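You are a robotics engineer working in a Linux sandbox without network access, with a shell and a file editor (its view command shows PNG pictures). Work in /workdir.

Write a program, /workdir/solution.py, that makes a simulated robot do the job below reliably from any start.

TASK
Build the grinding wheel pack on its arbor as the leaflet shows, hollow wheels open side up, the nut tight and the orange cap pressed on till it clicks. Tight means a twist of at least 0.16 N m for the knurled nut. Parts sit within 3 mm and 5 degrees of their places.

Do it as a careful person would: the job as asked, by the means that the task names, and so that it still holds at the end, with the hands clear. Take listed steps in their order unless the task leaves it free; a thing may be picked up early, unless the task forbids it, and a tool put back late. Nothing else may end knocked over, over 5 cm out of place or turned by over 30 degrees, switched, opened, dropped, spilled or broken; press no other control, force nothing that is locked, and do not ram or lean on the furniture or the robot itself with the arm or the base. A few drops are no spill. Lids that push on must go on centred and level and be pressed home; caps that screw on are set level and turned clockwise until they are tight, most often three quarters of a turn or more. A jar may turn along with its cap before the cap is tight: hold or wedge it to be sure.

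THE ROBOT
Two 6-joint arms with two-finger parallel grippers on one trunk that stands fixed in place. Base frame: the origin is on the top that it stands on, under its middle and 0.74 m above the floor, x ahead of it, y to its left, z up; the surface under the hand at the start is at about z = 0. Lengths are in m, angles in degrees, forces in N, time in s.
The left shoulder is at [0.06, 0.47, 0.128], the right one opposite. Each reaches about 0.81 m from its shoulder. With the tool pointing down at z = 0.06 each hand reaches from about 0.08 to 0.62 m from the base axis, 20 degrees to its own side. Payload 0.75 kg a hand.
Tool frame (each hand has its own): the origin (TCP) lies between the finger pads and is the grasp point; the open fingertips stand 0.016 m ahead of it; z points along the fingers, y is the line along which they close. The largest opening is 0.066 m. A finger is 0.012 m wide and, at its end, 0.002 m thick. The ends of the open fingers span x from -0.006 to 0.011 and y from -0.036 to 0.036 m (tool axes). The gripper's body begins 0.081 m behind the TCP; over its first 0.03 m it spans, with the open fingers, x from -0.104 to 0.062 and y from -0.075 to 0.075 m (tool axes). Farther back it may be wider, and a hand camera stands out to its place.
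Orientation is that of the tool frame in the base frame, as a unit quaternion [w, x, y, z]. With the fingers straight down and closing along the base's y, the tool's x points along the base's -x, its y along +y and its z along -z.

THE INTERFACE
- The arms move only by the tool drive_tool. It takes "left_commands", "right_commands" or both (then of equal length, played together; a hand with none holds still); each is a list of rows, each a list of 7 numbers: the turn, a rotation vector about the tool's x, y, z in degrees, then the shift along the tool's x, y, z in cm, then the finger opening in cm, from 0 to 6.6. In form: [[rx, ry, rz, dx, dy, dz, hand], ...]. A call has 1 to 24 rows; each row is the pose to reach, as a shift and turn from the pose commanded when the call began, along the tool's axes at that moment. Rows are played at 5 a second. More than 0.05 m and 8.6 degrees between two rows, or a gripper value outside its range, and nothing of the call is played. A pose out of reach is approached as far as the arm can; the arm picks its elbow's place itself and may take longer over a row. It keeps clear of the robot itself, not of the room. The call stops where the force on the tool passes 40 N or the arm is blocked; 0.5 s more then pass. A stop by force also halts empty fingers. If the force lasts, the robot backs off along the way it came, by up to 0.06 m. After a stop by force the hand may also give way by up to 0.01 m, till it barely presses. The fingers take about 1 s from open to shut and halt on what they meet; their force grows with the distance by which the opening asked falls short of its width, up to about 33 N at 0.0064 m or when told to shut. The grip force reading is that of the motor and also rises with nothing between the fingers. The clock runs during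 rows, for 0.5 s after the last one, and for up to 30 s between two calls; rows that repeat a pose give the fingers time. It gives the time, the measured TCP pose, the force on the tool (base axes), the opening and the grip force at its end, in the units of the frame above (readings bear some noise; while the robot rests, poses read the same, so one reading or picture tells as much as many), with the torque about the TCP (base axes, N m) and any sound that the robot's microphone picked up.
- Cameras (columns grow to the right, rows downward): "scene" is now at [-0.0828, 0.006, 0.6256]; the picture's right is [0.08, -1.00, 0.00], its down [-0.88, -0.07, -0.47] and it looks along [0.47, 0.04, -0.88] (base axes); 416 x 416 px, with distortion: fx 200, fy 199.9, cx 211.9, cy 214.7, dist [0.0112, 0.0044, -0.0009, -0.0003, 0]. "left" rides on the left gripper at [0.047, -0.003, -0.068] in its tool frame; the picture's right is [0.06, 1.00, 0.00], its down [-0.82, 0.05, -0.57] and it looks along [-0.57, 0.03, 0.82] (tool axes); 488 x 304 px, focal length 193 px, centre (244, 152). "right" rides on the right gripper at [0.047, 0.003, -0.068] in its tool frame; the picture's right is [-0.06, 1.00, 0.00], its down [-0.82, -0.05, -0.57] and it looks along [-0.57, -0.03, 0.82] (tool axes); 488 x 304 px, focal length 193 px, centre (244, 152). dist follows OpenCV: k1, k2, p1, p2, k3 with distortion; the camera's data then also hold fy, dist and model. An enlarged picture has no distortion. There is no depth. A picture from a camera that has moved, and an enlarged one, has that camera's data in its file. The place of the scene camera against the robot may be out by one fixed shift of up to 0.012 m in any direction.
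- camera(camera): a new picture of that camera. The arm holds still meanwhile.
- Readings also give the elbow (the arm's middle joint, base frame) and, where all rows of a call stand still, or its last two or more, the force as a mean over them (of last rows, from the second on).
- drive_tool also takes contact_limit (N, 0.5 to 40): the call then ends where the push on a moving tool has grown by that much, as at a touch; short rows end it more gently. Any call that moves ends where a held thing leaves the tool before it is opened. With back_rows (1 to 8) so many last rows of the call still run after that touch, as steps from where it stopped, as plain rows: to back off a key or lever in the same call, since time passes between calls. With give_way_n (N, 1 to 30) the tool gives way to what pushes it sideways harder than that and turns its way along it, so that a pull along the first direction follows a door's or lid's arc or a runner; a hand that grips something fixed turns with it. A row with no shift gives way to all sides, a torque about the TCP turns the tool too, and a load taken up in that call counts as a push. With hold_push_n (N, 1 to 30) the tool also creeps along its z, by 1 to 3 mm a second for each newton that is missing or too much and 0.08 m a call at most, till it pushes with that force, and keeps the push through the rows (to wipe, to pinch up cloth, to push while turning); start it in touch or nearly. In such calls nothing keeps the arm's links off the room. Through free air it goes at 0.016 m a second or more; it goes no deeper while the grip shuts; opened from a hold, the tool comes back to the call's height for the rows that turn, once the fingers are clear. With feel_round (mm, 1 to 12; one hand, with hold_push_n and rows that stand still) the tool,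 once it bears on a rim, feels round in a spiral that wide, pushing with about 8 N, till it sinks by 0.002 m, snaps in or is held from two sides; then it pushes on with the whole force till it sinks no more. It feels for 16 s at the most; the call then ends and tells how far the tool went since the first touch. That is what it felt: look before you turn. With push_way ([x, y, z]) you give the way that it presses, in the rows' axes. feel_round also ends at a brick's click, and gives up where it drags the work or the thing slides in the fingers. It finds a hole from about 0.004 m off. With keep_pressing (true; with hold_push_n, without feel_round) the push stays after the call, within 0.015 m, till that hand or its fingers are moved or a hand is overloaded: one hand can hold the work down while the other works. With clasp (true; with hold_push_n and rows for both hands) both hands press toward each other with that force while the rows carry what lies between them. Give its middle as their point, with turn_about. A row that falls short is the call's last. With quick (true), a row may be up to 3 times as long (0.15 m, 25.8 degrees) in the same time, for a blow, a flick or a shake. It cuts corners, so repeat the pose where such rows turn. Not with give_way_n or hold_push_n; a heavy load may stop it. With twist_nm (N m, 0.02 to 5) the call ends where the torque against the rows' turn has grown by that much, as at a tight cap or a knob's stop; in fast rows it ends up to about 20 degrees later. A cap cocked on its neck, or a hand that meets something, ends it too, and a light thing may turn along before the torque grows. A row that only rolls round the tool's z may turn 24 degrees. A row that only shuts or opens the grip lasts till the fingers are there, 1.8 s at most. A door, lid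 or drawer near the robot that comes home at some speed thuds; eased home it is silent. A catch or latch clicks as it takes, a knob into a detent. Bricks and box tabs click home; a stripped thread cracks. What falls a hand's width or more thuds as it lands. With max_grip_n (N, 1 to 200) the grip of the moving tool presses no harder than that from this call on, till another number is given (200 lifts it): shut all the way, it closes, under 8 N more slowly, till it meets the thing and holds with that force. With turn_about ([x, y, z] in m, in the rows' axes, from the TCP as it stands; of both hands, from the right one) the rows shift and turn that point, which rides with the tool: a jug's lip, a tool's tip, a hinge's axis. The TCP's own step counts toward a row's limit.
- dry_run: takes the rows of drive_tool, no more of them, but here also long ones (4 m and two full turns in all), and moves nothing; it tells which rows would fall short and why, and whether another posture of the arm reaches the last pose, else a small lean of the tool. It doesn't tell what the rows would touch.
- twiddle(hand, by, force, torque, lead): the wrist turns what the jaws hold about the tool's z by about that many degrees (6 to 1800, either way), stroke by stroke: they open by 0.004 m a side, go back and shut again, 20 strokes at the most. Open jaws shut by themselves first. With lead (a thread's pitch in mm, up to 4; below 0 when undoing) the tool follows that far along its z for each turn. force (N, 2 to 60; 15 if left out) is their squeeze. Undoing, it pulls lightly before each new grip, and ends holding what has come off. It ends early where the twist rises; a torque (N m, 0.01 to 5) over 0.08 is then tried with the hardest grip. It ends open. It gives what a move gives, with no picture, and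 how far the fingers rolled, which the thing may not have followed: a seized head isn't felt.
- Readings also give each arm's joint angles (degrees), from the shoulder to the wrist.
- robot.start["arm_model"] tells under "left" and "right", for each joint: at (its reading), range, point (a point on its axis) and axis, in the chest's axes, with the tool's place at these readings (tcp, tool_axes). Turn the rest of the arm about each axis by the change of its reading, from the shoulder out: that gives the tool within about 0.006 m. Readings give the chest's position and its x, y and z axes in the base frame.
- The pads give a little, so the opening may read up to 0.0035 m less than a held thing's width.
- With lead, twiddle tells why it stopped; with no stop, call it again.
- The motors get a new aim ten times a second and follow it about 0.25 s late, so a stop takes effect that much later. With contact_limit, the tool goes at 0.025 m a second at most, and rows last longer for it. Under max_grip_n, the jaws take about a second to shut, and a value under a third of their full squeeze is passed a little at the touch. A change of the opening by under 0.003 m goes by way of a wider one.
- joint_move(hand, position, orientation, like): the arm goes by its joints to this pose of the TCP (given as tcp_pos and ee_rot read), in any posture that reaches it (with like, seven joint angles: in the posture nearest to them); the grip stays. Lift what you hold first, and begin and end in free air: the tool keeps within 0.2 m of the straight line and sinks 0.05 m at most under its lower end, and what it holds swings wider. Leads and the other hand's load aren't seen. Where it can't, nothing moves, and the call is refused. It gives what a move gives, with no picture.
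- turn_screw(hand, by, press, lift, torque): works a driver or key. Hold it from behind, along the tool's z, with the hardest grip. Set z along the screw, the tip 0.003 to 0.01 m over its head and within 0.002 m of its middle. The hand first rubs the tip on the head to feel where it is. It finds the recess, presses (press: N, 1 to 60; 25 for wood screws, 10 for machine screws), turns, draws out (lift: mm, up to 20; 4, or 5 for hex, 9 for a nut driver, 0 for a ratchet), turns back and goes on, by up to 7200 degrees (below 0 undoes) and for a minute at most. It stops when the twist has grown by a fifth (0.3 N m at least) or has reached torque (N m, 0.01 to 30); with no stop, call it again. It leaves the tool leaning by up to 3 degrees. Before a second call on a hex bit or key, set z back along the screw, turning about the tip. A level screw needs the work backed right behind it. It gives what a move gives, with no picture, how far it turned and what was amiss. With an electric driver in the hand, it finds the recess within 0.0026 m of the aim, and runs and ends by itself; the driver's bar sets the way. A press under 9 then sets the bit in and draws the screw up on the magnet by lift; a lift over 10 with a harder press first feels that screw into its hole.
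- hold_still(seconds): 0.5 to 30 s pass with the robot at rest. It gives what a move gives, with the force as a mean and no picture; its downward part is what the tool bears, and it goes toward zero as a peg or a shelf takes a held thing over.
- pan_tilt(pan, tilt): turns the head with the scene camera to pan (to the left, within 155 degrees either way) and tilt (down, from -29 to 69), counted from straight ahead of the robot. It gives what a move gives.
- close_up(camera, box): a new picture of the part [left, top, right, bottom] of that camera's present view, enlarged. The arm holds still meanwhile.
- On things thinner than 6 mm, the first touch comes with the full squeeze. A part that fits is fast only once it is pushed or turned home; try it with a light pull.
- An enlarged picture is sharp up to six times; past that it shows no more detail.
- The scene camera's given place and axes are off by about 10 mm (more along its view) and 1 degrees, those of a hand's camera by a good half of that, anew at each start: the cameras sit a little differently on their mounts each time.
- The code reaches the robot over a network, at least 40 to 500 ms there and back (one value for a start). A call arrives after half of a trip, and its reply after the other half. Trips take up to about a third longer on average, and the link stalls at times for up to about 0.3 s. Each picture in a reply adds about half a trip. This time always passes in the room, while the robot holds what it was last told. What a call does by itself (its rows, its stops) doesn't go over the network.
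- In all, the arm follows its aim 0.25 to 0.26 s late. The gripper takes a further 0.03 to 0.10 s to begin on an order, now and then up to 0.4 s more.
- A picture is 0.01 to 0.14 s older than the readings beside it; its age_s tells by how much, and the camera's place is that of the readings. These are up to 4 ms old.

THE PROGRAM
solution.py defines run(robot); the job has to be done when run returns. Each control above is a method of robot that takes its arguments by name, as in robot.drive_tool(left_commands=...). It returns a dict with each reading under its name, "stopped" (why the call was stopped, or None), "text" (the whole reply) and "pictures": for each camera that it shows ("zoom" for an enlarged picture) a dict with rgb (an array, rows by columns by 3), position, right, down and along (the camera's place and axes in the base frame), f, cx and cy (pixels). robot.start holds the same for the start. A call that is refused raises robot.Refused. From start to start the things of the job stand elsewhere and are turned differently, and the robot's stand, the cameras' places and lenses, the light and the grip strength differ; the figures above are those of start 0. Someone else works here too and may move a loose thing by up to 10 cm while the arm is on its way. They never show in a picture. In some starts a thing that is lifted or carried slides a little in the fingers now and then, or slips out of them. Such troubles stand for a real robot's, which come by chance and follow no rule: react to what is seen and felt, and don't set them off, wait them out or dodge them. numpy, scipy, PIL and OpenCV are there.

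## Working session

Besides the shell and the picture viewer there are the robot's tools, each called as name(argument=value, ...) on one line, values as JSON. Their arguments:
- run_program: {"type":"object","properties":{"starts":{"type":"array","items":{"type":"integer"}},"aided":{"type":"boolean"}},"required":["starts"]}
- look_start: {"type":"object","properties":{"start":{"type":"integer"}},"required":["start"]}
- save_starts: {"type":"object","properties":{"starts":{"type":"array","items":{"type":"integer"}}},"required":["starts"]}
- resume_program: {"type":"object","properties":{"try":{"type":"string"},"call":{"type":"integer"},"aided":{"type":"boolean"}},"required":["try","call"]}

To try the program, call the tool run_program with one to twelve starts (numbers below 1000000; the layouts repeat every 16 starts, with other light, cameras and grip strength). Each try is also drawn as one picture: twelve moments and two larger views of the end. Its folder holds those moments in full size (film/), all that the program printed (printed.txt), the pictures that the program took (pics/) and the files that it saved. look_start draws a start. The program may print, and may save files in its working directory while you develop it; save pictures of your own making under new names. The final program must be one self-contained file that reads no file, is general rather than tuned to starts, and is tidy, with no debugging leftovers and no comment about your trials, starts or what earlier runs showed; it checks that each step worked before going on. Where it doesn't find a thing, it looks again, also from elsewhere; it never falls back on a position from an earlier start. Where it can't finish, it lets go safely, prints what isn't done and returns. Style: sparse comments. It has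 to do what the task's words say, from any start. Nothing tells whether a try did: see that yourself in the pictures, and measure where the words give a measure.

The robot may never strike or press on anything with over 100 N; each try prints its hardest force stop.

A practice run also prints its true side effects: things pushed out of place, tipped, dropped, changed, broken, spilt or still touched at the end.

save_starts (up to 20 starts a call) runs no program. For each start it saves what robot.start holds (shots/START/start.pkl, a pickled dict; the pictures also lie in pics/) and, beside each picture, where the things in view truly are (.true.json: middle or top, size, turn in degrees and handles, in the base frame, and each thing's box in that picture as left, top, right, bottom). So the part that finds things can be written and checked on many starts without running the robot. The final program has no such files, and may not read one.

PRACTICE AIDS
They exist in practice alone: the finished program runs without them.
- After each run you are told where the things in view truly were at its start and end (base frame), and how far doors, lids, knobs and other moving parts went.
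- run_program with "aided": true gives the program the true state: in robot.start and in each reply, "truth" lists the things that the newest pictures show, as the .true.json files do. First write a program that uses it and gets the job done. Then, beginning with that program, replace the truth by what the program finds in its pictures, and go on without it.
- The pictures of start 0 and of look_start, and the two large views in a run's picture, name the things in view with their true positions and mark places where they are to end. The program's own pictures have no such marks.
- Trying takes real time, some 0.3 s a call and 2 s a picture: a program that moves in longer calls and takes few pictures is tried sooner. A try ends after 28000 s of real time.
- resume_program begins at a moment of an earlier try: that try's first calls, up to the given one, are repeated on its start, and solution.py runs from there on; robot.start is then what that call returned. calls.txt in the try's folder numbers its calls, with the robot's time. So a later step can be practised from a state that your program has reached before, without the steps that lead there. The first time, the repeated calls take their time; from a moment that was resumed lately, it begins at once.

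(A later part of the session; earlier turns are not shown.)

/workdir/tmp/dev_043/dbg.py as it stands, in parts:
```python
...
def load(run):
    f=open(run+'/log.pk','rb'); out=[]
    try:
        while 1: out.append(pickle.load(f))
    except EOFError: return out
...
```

run_program(starts=[308,309,310,311,312,313,314,315])

```text
start 308: the program ran to its end; ended at 798 s after 410 calls; force stops 0; side effects: none; picture: runs/047_start308/film.png
truly, at the start (base frame, m): back flange middle [0.242, -0.157, 0.023], turned -90.0 degrees; flat grinding wheel middle [0.075, 0.114, 0.023], turned -80.0 degrees; short spacer middle [0.127, 0.285, 0.023], turned -80.0 degrees; pointed grinding wheel middle [0.141, 0.206, 0.023], turned -80.0 degrees; long spacer middle [0.349, 0.193, 0.01], turned -56.0 degrees; dish grinding wheel middle [0.254, 0.343, 0.007], turned 63.0 degrees; short spacer middle [0.323, -0.237, 0.023], turned -90.0 degrees; cup grinding wheel middle [0.093, -0.16, 0.01], turned 166.0 degrees; clamp collar middle [0.062, 0.193, 0.023], turned -80.0 degrees; knurled nut middle [0.108, -0.24, 0.01], turned -173.0 degrees; thread cap middle [0.282, -0.318, 0.018], turned 168.0 degrees; peg board middle [0.283, -0.237, 0.012], turned -90.0 degrees; wheel pack leaflet middle [0.527, 0.014, 0.133], turned -84.0 degrees; peg board middle [0.101, 0.2, 0.012], turned -80.0 degrees
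truly, at the end (base frame, m): back flange middle [0.217, -0.01, 0.049], turned -30.0 degrees; flat grinding wheel middle [0.217, -0.01, 0.058], turned -51.0 degrees; pointed grinding wheel middle [0.217, -0.01, 0.078], turned -81.0 degrees; long spacer middle [0.217, -0.01, 0.093], turned -148.0 degrees; dish grinding wheel middle [0.217, -0.01, 0.109], turned -79.0 degrees; short spacer middle [0.217, -0.01, 0.115], turned -1.0 degrees; cup grinding wheel middle [0.217, -0.01, 0.13], turned 141.0 degrees; clamp collar middle [0.217, -0.01, 0.133], turned -17.0 degrees; knurled nut middle [0.217, -0.01, 0.148], turned -169.0 degrees; thread cap middle [0.217, -0.01, 0.169], turned -121.0 degrees; peg board middle [0.283, -0.237, 0.012], turned -90.0 degrees; shipping label middle [0.375, 0.755, 0.075], turned -90.0 degrees; label feeder middle [0.401, 0.755, 0.038], turned -90.0 degrees; peg board middle [0.101, 0.2, 0.012], turned -80.0 degrees; work shorts middle [0.089, -0.752, 0.032], its own corners (two of the hem, then the upper outer ends) [[0.045, -0.744, 0.001], [0.055, -0.857, 0.001], [0.164, -0.866, 0.006], [0.185, -0.745, 0.002]], the middle of its top edge [0.122, -0.827, 0.001], 19% lying open
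The pack is built, the nut is tight and the cap has clicked.

start 309: the program ran to its end; ended at 688 s after 417 calls; force stops 0; side effects: none; picture: runs/047_start309/film.png
truly, at the start (base frame, m): back flange middle [0.286, -0.139, 0.023], turned -91.0 degrees; flat grinding wheel middle [0.233, 0.091, 0.023], turned -87.0 degrees; short spacer middle [0.305, 0.255, 0.023], turned -87.0 degrees; pointed grinding wheel middle [0.309, 0.175, 0.023], turned -87.0 degrees; long spacer middle [0.388, 0.273, 0.01], turned -11.0 degrees; dish grinding wheel middle [0.143, 0.279, 0.007], turned 86.0 degrees; short spacer middle [0.365, -0.221, 0.023], turned -91.0 degrees; cup grinding wheel middle [0.188, -0.359, 0.01], turned -167.0 degrees; clamp collar middle [0.229, 0.171, 0.023], turned -87.0 degrees; knurled nut middle [0.289, -0.052, 0.02], turned -39.0 degrees; thread cap middle [0.396, -0.039, 0.008], turned 177.0 degrees; peg board middle [0.325, -0.22, 0.012], turned -91.0 degrees; peg board middle [0.269, 0.173, 0.012], turned -87.0 degrees; wheel pack leaflet middle [0.578, -0.092, 0.133], turned -89.0 degrees
truly, at the end (base frame, m): back flange middle [0.267, -0.01, 0.049], turned -43.0 degrees; flat grinding wheel middle [0.267, -0.01, 0.058], turned -31.0 degrees; short spacer middle [0.267, -0.01, 0.068], turned -20.0 degrees; pointed grinding wheel middle [0.267, -0.01, 0.078], turned -113.0 degrees; long spacer middle [0.267, -0.01, 0.093], turned -58.0 degrees; dish grinding wheel middle [0.267, -0.01, 0.109], turned -31.0 degrees; short spacer middle [0.267, -0.01, 0.115], turned -1.0 degrees; cup grinding wheel middle [0.267, -0.01, 0.13], turned -9.0 degrees; clamp collar middle [0.267, -0.01, 0.133],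 turned -39.0 degrees; knurled nut middle [0.267, -0.01, 0.148], turned -24.0 degrees; thread cap middle [0.267, -0.01, 0.169], turned 180.0 degrees; peg board middle [0.324, -0.22, 0.012], turned -91.0 degrees; peg board middle [0.268, 0.174, 0.012], turned -87.0 degrees; shipping label middle [0.425, 0.755, 0.075], turned -90.0 degrees; work shorts middle [0.14, -0.752, 0.032], its own corners (two of the hem, then the upper outer ends) [[0.095, -0.744, 0.001], [0.106, -0.857, 0.001], [0.215, -0.866, 0.006], [0.235, -0.745, 0.002]], the middle of its top edge [0.172, -0.827, 0.001], 19% lying open; label feeder middle [0.451, 0.755, 0.038], turned -90.0 degrees
The pack is built, the nut is tight and the cap has clicked.

start 310: the program ran to its end; ended at 595 s after 402 calls; force stops 0; side effects: none; picture: runs/047_start310/film.png
truly, at the start (base frame, m): back flange middle [0.157, -0.093, 0.023], turned -87.0 degrees; flat grinding wheel middle [0.194, 0.194, 0.023], turned -93.0 degrees; short spacer middle [0.283, 0.349, 0.023], turned -93.0 degrees; pointed grinding wheel middle [0.279, 0.269, 0.023], turned -93.0 degrees; long spacer middle [0.386, 0.165, 0.01], turned -102.0 degrees; dish grinding wheel middle [0.411, 0.281, 0.007], turned 148.0 degrees; short spacer middle [0.24, -0.169, 0.023], turned -87.0 degrees; cup grinding wheel middle [0.367, 0.01, 0.01], turned 89.0 degrees; clamp collar middle [0.199, 0.274, 0.023], turned -93.0 degrees; knurled nut middle [0.111, -0.2, 0.01], turned 12.0 degrees; thread cap middle [0.379, -0.065, 0.008], turned -60.0 degrees; peg board middle [0.239, 0.272, 0.012], turned -93.0 degrees; work shorts middle [0.139, -0.702, 0.032], its own corners (two of the hem, then the upper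 outer ends) [[0.095, -0.694, 0.001], [0.105, -0.807, 0.001], [0.214, -0.816, 0.006], [0.235, -0.695, 0.002]], the middle of its top edge [0.172, -0.777, 0.001], 19% lying open; wheel pack leaflet middle [0.567, 0.01, 0.133], turned -93.0 degrees; peg board middle [0.2, -0.171, 0.012], turned -87.0 degrees
truly, at the end (base frame, m): flat grinding wheel middle [0.267, 0.04, 0.058], turned -99.0 degrees; short spacer middle [0.267, 0.04, 0.115], turned 168.0 degrees; pointed grinding wheel middle [0.267, 0.04, 0.078], turned -145.0 degrees; long spacer middle [0.267, 0.04, 0.093], turned -120.0 degrees; dish grinding wheel middle [0.267, 0.04, 0.109], turned 147.0 degrees; short spacer middle [0.267, 0.04, 0.068], turned -159.0 degrees; cup grinding wheel middle [0.267, 0.04, 0.13], turned 13.0 degrees; clamp collar middle [0.267, 0.04, 0.133], turned -49.0 degrees; knurled nut middle [0.267, 0.04, 0.148], turned 91.0 degrees; thread cap middle [0.267, 0.04, 0.169], turned -51.0 degrees; peg board middle [0.238, 0.272, 0.012], turned -94.0 degrees; work shorts middle [0.139, -0.702, 0.032], its own corners (two of the hem, then the upper outer ends) [[0.095, -0.694, 0.001], [0.105, -0.807, 0.001], [0.214, -0.816, 0.006], [0.235, -0.695, 0.002]], the middle of its top edge [0.172, -0.777, 0.001], 19% lying open; peg board middle [0.2, -0.171, 0.012], turned -87.0 degrees; shipping label middle [0.425, 0.805, 0.075], turned -90.0 degrees; label feeder middle [0.451, 0.805, 0.038], turned -90.0 degrees
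The pack is built, the nut is tight and the cap has clicked.

start 311: the program ran to its end; ended at 708 s after 416 calls; force stops 0; side effects: none; picture: runs/047_start311/film.png
truly, at the start (base frame, m): back flange middle [0.185, -0.136, 0.023], turned -97.0 degrees; flat grinding wheel middle [0.137, 0.105, 0.023], turned -90.0 degrees; short spacer middle [0.217, 0.265, 0.023], turned -90.0 degrees; pointed grinding wheel middle [0.217, 0.185, 0.023], turned -90.0 degrees; long spacer middle [0.07, 0.333, 0.01], turned 46.0 degrees; dish grinding wheel middle [0.291, 0.139, 0.007], turned 10.0 degrees; short spacer middle [0.255, -0.225, 0.023], turned -97.0 degrees; cup grinding wheel middle [0.282, 0.005, 0.01], turned 23.0 degrees; clamp collar middle [0.137, 0.185, 0.023], turned -90.0 degrees; knurled nut middle [0.07, -0.2, 0.01], turned 12.0 degrees; thread cap middle [0.04, -0.303, 0.008], turned 136.0 degrees; wheel pack leaflet middle [0.452, -0.019, 0.133], turned -93.0 degrees; peg board middle [0.177, 0.185, 0.012], turned -90.0 degrees; peg board middle [0.215, -0.22, 0.012], turned -97.0 degrees
truly, at the end (base frame, m): flat grinding wheel middle [0.167, -0.01, 0.058], turned -163.0 degrees; short spacer middle [0.167, -0.01, 0.068], turned 178.0 degrees; pointed grinding wheel middle [0.167, -0.01, 0.078], turned -111.0 degrees; dish grinding wheel middle [0.167, -0.01, 0.109], turned -21.0 degrees; cup grinding wheel middle [0.167, -0.01, 0.13], turned 57.0 degrees; clamp collar middle [0.167, -0.01, 0.133], turned -31.0 degrees; knurled nut middle [0.167, -0.01, 0.148], turned -121.0 degrees; thread cap middle [0.167, -0.01, 0.169], turned 87.0 degrees; shipping label middle [0.325, 0.755, 0.075], turned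 -90.0 degrees; peg board middle [0.215, -0.22, 0.012], turned -97.0 degrees; label feeder middle [0.351, 0.755, 0.038], turned -90.0 degrees; peg board middle [0.177, 0.185, 0.012], turned -90.0 degrees; work shorts middle [0.039, -0.752, 0.032], its own corners (two of the hem, then the upper outer ends) [[-0.005, -0.744, 0.001], [0.005, -0.857, 0.001], [0.114, -0.866, 0.006], [0.135, -0.745, 0.002]], the middle of its top edge [0.072, -0.827, 0.001], 19% lying open
The pack is built, the nut is tight and the cap has clicked.

start 312: the program ran to its end; ended at 723 s after 448 calls; force stops 0; side effects: none; picture: runs/047_start312/film.png
truly, at the start (base frame, m): back flange middle [0.04, -0.181, 0.023], turned -74.0 degrees; flat grinding wheel middle [0.078, 0.134, 0.023], turned -99.0 degrees; short spacer middle [0.182, 0.279, 0.023], turned -99.0 degrees; pointed grinding wheel middle [0.17, 0.2, 0.023], turned -99.0 degrees; long spacer middle [0.253, -0.133, 0.01], turned -80.0 degrees; dish grinding wheel middle [0.113, 0.325, 0.018], turned -116.0 degrees; short spacer middle [0.139, -0.235, 0.023], turned -74.0 degrees; cup grinding wheel middle [0.221, 0.024, 0.01], turned 45.0 degrees; clamp collar middle [0.091, 0.213, 0.023], turned -99.0 degrees; knurled nut middle [0.0, 0.152, 0.01], turned 83.0 degrees; thread cap middle [0.092, -0.088, 0.008], turned -6.0 degrees; peg board middle [0.101, -0.246, 0.012], turned -74.0 degrees; shipping label middle [0.275, 0.755, 0.075], turned -90.0 degrees; wheel pack leaflet middle [0.438, 0.053, 0.133], turned -88.0 degrees; label feeder middle [0.301, 0.755, 0.038], turned -90.0 degrees; peg board middle [0.13, 0.207, 0.012], turned -99.0 degrees
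truly, at the end (base frame, m): flat grinding wheel middle [0.117, -0.01, 0.058], turned -80.0 degrees; pointed grinding wheel middle [0.117, -0.01, 0.078], turned -114.0 degrees; dish grinding wheel middle [0.117, -0.01, 0.109], turned 1.0 degrees; cup grinding wheel middle [0.117, -0.01, 0.13], turned 82.0 degrees; clamp collar middle [0.117, -0.01, 0.133], turned -76.0 degrees; knurled nut middle [0.117, -0.01, 0.148], turned 145.0 degrees; thread cap middle [0.117, -0.01, 0.169], turned 14.0 degrees; shipping label middle [0.275, 0.755, 0.075], turned -90.0 degrees; peg board middle [0.101, -0.247, 0.012], turned -74.0 degrees; label feeder middle [0.301, 0.755, 0.038], turned -90.0 degrees; peg board middle [0.13, 0.207, 0.012], turned -99.0 degrees
The pack is built, the nut is tight and the cap has clicked.

start 313: the program ran to its end; ended at 765 s after 450 calls; force stops 0; side effects: none; picture: runs/047_start313/film.png
truly, at the start (base frame, m): back flange middle [0.105, -0.096, 0.023], turned -102.0 degrees; flat grinding wheel middle [0.201, 0.161, 0.023], turned -90.0 degrees; short spacer middle [0.282, 0.32, 0.023], turned -90.0 degrees; pointed grinding wheel middle [0.281, 0.24, 0.023], turned -90.0 degrees; long spacer middle [0.164, -0.015, 0.015], turned -175.0 degrees; dish grinding wheel middle [0.112, 0.223, 0.007], turned 5.0 degrees; short spacer middle [0.167, -0.191, 0.023], turned -102.0 degrees; cup grinding wheel middle [0.347, 0.007, 0.01], turned -157.0 degrees; clamp collar middle [0.201, 0.241, 0.023], turned -90.0 degrees; knurled nut middle [0.344, 0.076, 0.01], turned -163.0 degrees; thread cap middle [0.055, -0.299, 0.008], turned 58.0 degrees; peg board middle [0.241, 0.241, 0.012], turned -90.0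 degrees; wheel pack leaflet middle [0.532, -0.033, 0.133], turned -85.0 degrees; peg board middle [0.128, -0.183, 0.012], turned -102.0 degrees
truly, at the end (base frame, m): flat grinding wheel middle [0.217, 0.04, 0.058], turned -115.0 degrees; short spacer middle [0.217, 0.04, 0.068], turned 152.0 degrees; pointed grinding wheel middle [0.217, 0.04, 0.078], turned 178.0 degrees; dish grinding wheel middle [0.217, 0.04, 0.109], turned 16.0 degrees; cup grinding wheel middle [0.217, 0.04, 0.13], turned -153.0 degrees; clamp collar middle [0.217, 0.04, 0.133], turned -33.0 degrees; knurled nut middle [0.217, 0.04, 0.148], turned -163.0 degrees; thread cap middle [0.217, 0.04, 0.169], turned 177.0 degrees; peg board middle [0.241, 0.241, 0.012], turned -90.0 degrees; work shorts middle [0.089, -0.702, 0.032], its own corners (two of the hem, then the upper outer ends) [[0.045, -0.694, 0.001], [0.055, -0.807, 0.001], [0.164, -0.816, 0.006], [0.185, -0.695, 0.002]], the middle of its top edge [0.122, -0.777, 0.001], 19% lying open; peg board middle [0.128, -0.183, 0.012], turned -102.0 degrees; label feeder middle [0.401, 0.805, 0.038], turned -90.0 degrees
The pack is built, the nut is tight and the cap has clicked.

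start 314: the program ran to its end; ended at 661 s after 431 calls; force stops 0; side effects: none; picture: runs/047_start314/film.png
truly, at the start (base frame, m): back flange middle [0.135, -0.144, 0.023], turned -77.0 degrees; flat grinding wheel middle [0.23, 0.104, 0.023], turned -93.0 degrees; short spacer middle [0.318, 0.26, 0.023], turned -93.0 degrees; pointed grinding wheel middle [0.314, 0.18, 0.023], turned -93.0 degrees; long spacer middle [0.393, -0.033, 0.01], turned 91.0 degrees; dish grinding wheel middle [0.284, 0.345, 0.007], turned -88.0 degrees; short spacer middle [0.231, -0.204, 0.023], turned -77.0 degrees; cup grinding wheel middle [0.139, -0.316, 0.021], turned -85.0 degrees; clamp collar middle [0.234, 0.184, 0.023], turned -93.0 degrees; knurled nut middle [0.234, -0.339, 0.01], turned 144.0 degrees; thread cap middle [0.372, -0.194, 0.008], turned -179.0 degrees; peg board middle [0.274, 0.182, 0.012], turned -93.0 degrees; peg board middle [0.192, -0.213, 0.012], turned -77.0 degrees; wheel pack leaflet middle [0.572, -0.076, 0.133], turned -100.0 degrees
truly, at the end (base frame, m): flat grinding wheel middle [0.267, -0.01, 0.058], turned -91.0 degrees; short spacer middle [0.267, -0.01, 0.115], turned 163.0 degrees; pointed grinding wheel middle [0.267, -0.01, 0.078], turned -117.0 degrees; long spacer middle [0.267, -0.01, 0.093], turned 94.0 degrees; dish grinding wheel middle [0.267, -0.01, 0.109], turned 171.0 degrees; short spacer middle [0.267, -0.01, 0.068], turned -156.0 degrees; cup grinding wheel middle [0.267, -0.01, 0.13], turned 145.0 degrees; clamp collar middle [0.267, -0.01, 0.133], turned 142.0 degrees; knurled nut middle [0.267, -0.01, 0.148], turned 128.0 degrees; thread cap middle [0.267, -0.01, 0.169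], turned 80.0 degrees; peg board middle [0.192, -0.213, 0.012], turned -77.0 degrees; peg board middle [0.274, 0.182, 0.012], turned -93.0 degrees; shipping label middle [0.425, 0.755, 0.075], turned -90.0 degrees; work shorts middle [0.14, -0.752, 0.032], its own corners (two of the hem, then the upper outer ends) [[0.095, -0.744, 0.001], [0.106, -0.857, 0.001], [0.215, -0.866, 0.006], [0.235, -0.745, 0.002]], the middle of its top edge [0.172, -0.827, 0.001], 19% lying open; label feeder middle [0.451, 0.755, 0.038], turned -90.0 degrees
The pack is built, the nut is tight and the cap has clicked.

start 315: the program ran to its end; ended at 640 s after 406 calls; force stops 0; side effects: none; picture: runs/047_start315/film.png
truly, at the start (base frame, m): back flange middle [0.171, -0.151, 0.023], turned -97.0 degrees; flat grinding wheel middle [0.207, 0.103, 0.023], turned -95.0 degrees; short spacer middle [0.3, 0.255, 0.023], turned -95.0 degrees; pointed grinding wheel middle [0.293, 0.176, 0.023], turned -95.0 degrees; long spacer middle [0.104, 0.185, 0.01], turned -106.0 degrees; dish grinding wheel middle [0.211, 0.349, 0.007], turned 131.0 degrees; short spacer middle [0.24, -0.241, 0.023], turned -97.0 degrees; cup grinding wheel middle [0.318, -0.164, 0.01], turned 141.0 degrees; clamp collar middle [0.214, 0.182, 0.023], turned -95.0 degrees; knurled nut middle [0.143, -0.008, 0.01], turned -176.0 degrees; thread cap middle [0.327, 0.003, 0.008], turned 122.0 degrees; peg board middle [0.254, 0.179, 0.012], turned -95.0 degrees; wheel pack leaflet middle [0.522, -0.066, 0.133], turned -97.0 degrees; peg board middle [0.2, -0.236, 0.012], turned -97.0 degrees
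truly, at the end (base frame, m): back flange middle [0.217, -0.01, 0.049], turned -30.0 degrees; flat grinding wheel middle [0.217, -0.01, 0.058], turned -118.0 degrees; short spacer middle [0.217, -0.01, 0.068], turned -178.0 degrees; pointed grinding wheel middle [0.217, -0.01, 0.078], turned -107.0 degrees; dish grinding wheel middle [0.217, -0.01, 0.109], turned -40.0 degrees; short spacer middle [0.217, -0.01, 0.115], turned -4.0 degrees; cup grinding wheel middle [0.217, -0.01, 0.13], turned 175.0 degrees; clamp collar middle [0.217, -0.01, 0.133], turned -56.0 degrees; knurled nut middle [0.217, -0.01, 0.148], turned 38.0 degrees; thread cap middle [0.217, -0.01, 0.17], turned 138.0 degrees; peg board middle [0.2, -0.236, 0.012], turned -97.0 degrees; shipping label middle [0.375, 0.755, 0.075], turned -90.0 degrees; peg board middle [0.253, 0.179, 0.012], turned -95.0 degrees; label feeder middle [0.401, 0.755, 0.038], turned -90.0 degrees
The pack is built, the nut is tight and the cap has clicked.
```

```bash
cd /workdir; cmp solution.py tmp/final_v3.py && echo same; ls runs/047_start315; ls runs/047_start315/pics | tail -4; head -3 runs/047_start315/calls.txt
python3 - <<'E'
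import glob,os,re,json
import numpy as np, cv2
tiles=[]
for run in sorted(glob.glob('runs/04[67]_*')):
    P=sorted(glob.glob(run+'/pics/*.png')); J=[json.load(open(p[:-4]+'.json')) for p in P]
    high=[i for i,j in enumerate(J) if j.get('position',[0,0,0])[2]>0.55]
    groups=[]
    for i in high:
        if groups and i-groups[-1][-1]==1: groups[-1].append(i)
        else: groups.append([i])
    print(run[5:],len(P),'pics; head surveys at',[os.path.basename(P[g[0]])[:3] for g in groups if len(g)>=13])
    im=cv2.resize(cv2.imread(P[-1]),(366,228)); cv2.putText(im,run[-3:],(4,20),0,0.7,(255,0,255),2); tiles.append(im)
cv2.imwrite('tmp/m.png',np.vstack([np.hstack(tiles[i:i+4]) for i in range(0,16,4)]))
E
```

```text
same
calls.txt
film
film.png
pics
printed.txt
solution.py
441_zoom.json
441_zoom.png
449_zoom.json
449_zoom.png
1 3.2 s drive_tool
2 3.3 s close_up
3 7.2 s drive_tool
046_start300 107 pics; head surveys at ['033']
046_start301 106 pics; head surveys at ['033']
046_start302 107 pics; head surveys at ['033']
046_start303 112 pics; head surveys at ['033']
046_start304 112 pics; head surveys at ['033']
046_start305 108 pics; head surveys at ['033']
046_start306 107 pics; head surveys at ['033']
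046_start307 106 pics; head surveys at ['033']
047_start308 120 pics; head surveys at ['034', '166']
047_start309 113 pics; head surveys at ['044']
047_start310 107 pics; head surveys at ['031']
047_start311 107 pics; head surveys at ['034']
047_start312 117 pics; head surveys at ['033']
047_start313 126 pics; head surveys at ['033', '098']
047_start314 121 pics; head surveys at ['033', '207']
047_start315 106 pics; head surveys at ['033']
```

View /workdir/runs/047_start315/film.png

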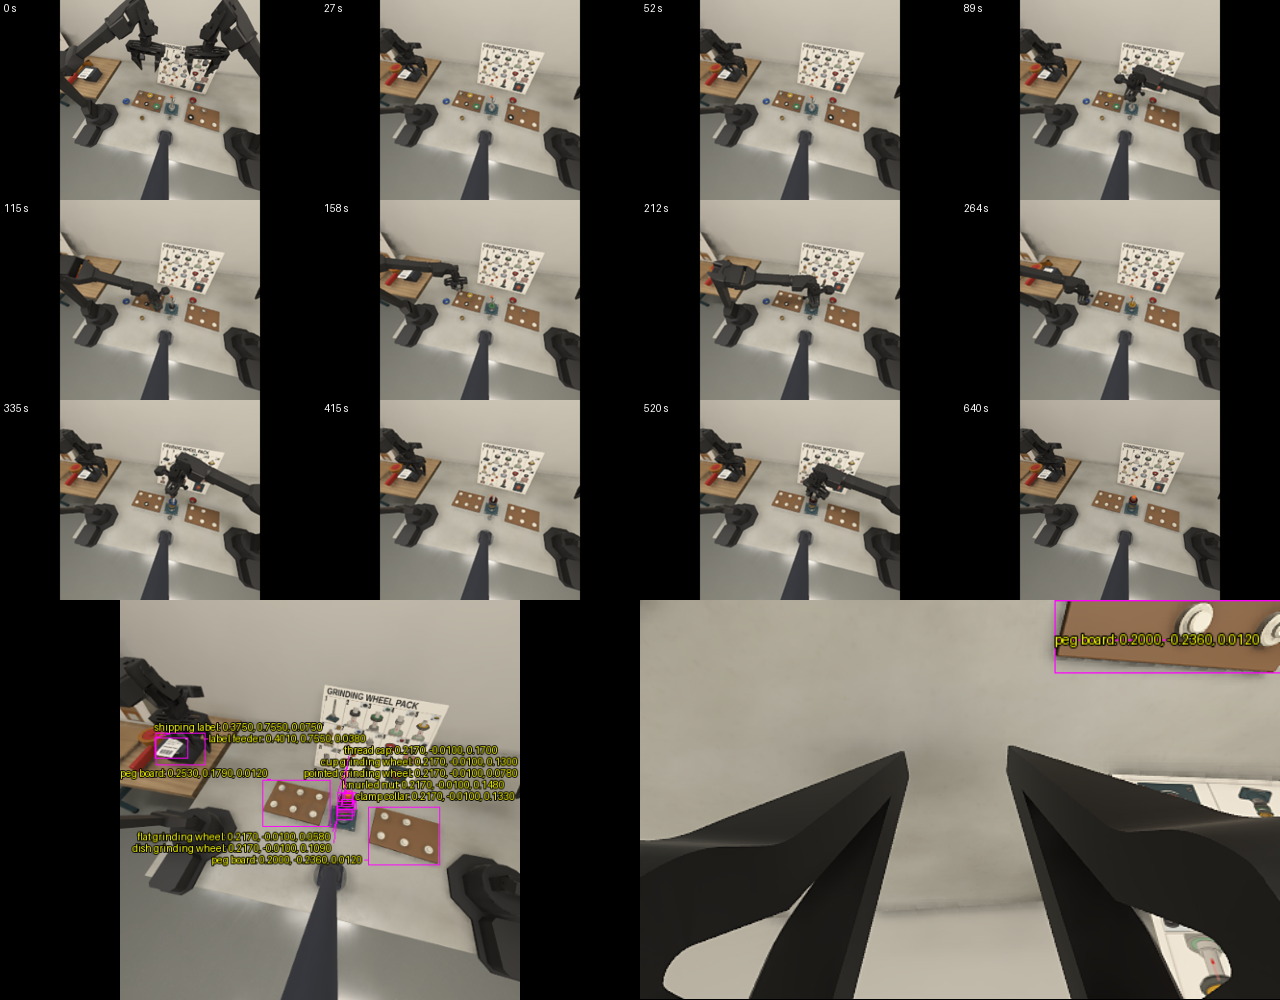

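View /workdir/tmp/m.png

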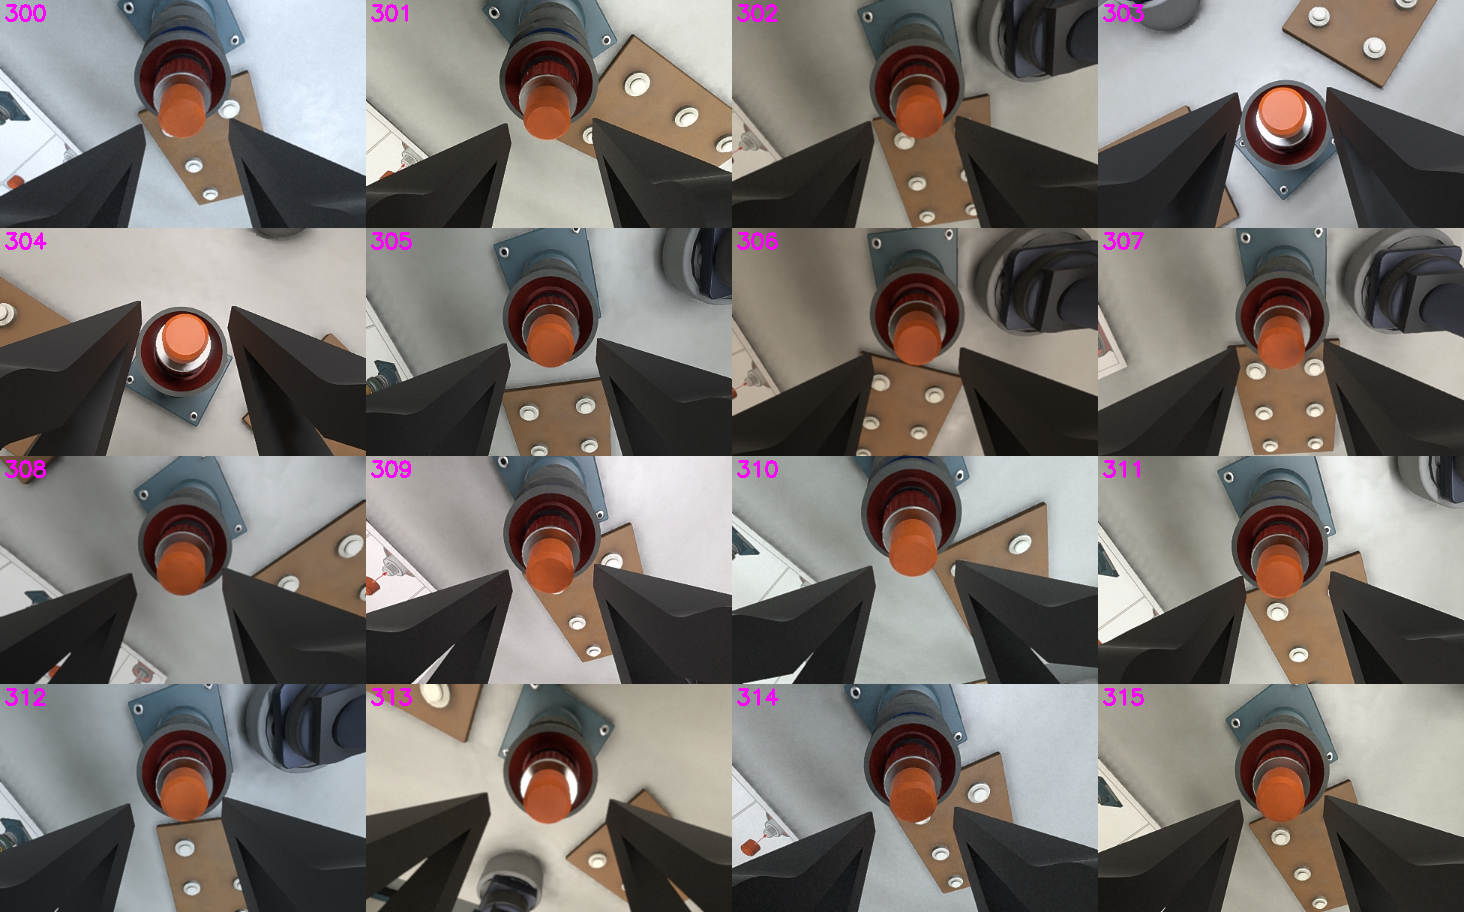

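```bash
cd /workdir; python3 - <<'E'
import glob,os,json
import numpy as np, cv2
rows=[]
for run,at in (('runs/047_start308',166),('runs/047_start313',98),('runs/047_start314',207)):
    P=sorted(glob.glob(run+'/pics/*.png')); i=[k for k,p in enumerate(P) if int(os.path.basename(p)[:3])==at][0]
    t=[]
    for p in P[i-3:i]+P[i+13:i+15]:
        im=cv2.resize(cv2.imread(p),(330,206)); cv2.putText(im,run[-3:]+' '+os.path.basename(p)[:3],(4,20),0,0.6,(255,0,255),2); t.append(im)
    rows.append(np.hstack(t))
cv2.imwrite('tmp/m2.png',np.vstack(rows))
E
```

```text
(no output)
```

View /workdir/tmp/m2.png

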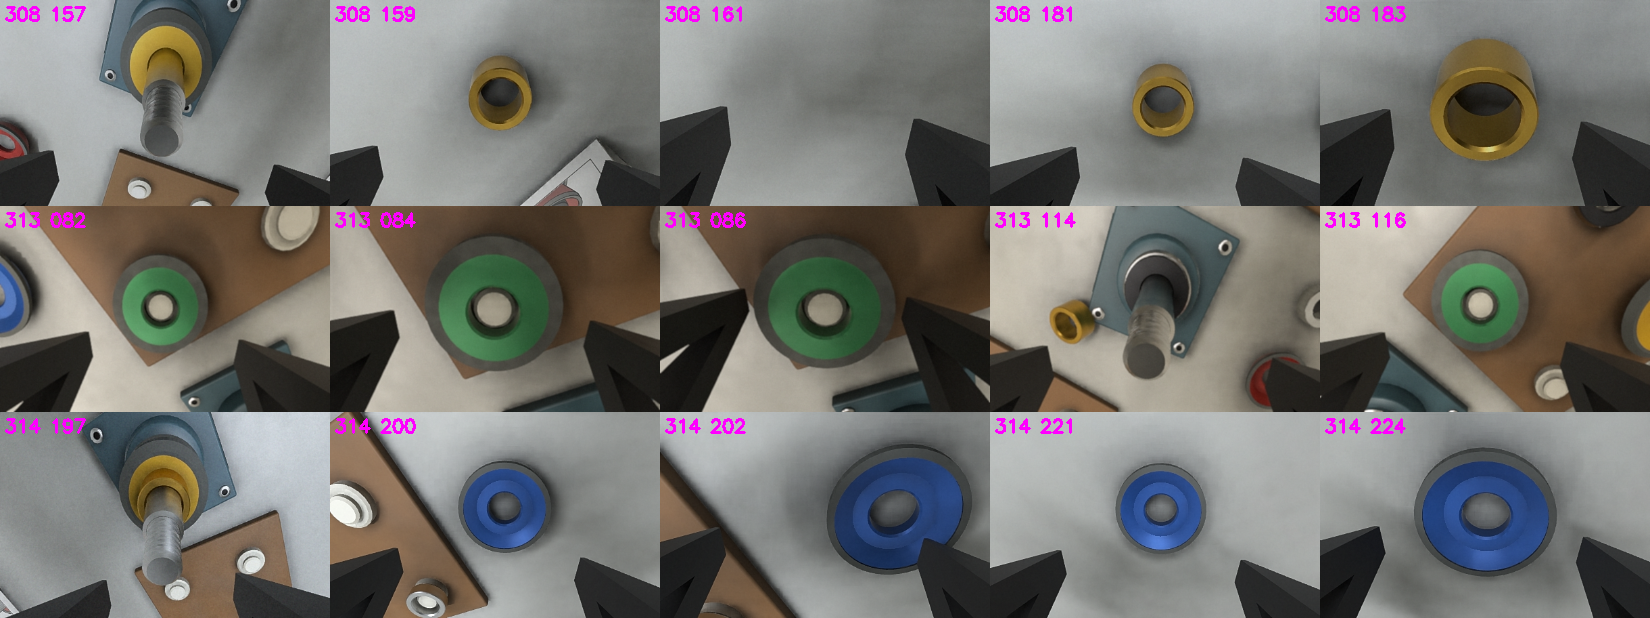

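```bash
cd /workdir; ls runs/047_start313/pics | grep png | cut -c1-3 | awk '$1>=80 && $1<=100' | tr '\n' ' '; echo; sed -n 78,100p runs/047_start313/calls.txt | tr '\n' ';' | sed 's/drive_tool/d/g; s/close_up/PIC/g'; echo; echo; head -12 solution.py; echo ...; grep -n "#" solution.py | cut -c1-150; grep -n -i "start[0-9]\|trial\|debug\|truth\|pickle\|open(\|imread\|imwrite\|print(" solution.py | cut -c1-140; python3 -m py_compile solution.py && echo compiles
```

```text
082 084 086 098 099 100 
78 133.4 s d;79 134.4 s d;80 134.7 s PIC;81 136.2 s PIC;82 136.6 s PIC;83 136.9 s PIC;84 137.3 s PIC;85 137.6 s PIC;86 138.0 s PIC;87 138.3 s PIC;88 138.7 s PIC;89 139.1 s PIC;90 139.5 s PIC;91 139.8 s PIC;92 140.2 s PIC;93 150.9 s d;94 153.6 s d;95 153.9 s PIC;96 158.6 s d;97 158.8 s PIC;98 160.6 s d;99 160.8 s PIC;100 162.9 s d;

"""Builds the grinding wheel pack on its arbor, tightens the nut and clicks the cap on."""
from functools import lru_cache

import cv2
import numpy as np
from scipy.optimize import least_squares
from scipy.spatial.transform import Rotation

MM = 0.001
X, Y, Z = np.eye(3)
DOWN = np.diag([-1.0, 1.0, -1.0])
norm = np.linalg.norm
...
72:COLOURS = {  # ranges of hue, saturation and value
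385:        self.hollow, self.sided = hollow, hollow or sided  # sided: it matters which end is up
411:THREAD = 10 * MM  # how far the nut screws down from where it comes to rest
710:FLAT = (np.array([20, 20, 0.1]) * MM, [0.05, 0.05, 10])  # the slack of what lies flat on the table
711:SURE, FAIR, FAINT, TRACE = 0.52, 0.4, 0.3, 0.24  # grades of likeness
789:    if screen and part is not CAP:  # the arbor's shaft stands before it
805:        colour = least + (1 - least) * colour  # from close by, metal mirrors the lamps and what lies round it
809:    if part is NUT:  # its knurl shows as stripes along the axis
907:WALL = 0.48  # how far behind the arbor the bench ends at the wall
983:PAD = np.array([3, 0, 9]) * MM  # the middle of the finger pads, in the tool frame
987:REGRIP = 20  # the cost of setting a part down to grip it anew
1187:NUT_GRIP = NUT.height + 1 * MM  # the TCP's height over the nut's foot
1188:TIGHT = 0.27  # N m; well over the 0.16 that is asked, as the reading bears friction
1202:    # Moving about
1235:    # Finding things
1414:    # Handling parts
1485:    # Work at the arbor
1711:    # The whole job
1771:        print(f"Not done: {left or 'taking the hands clear'} ({reason}).")
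1777:            print(f"The hands aren't parked ({trouble}).")
1784:        print("The pack is built, the nut is tight and the cap has clicked.")
compiles
```

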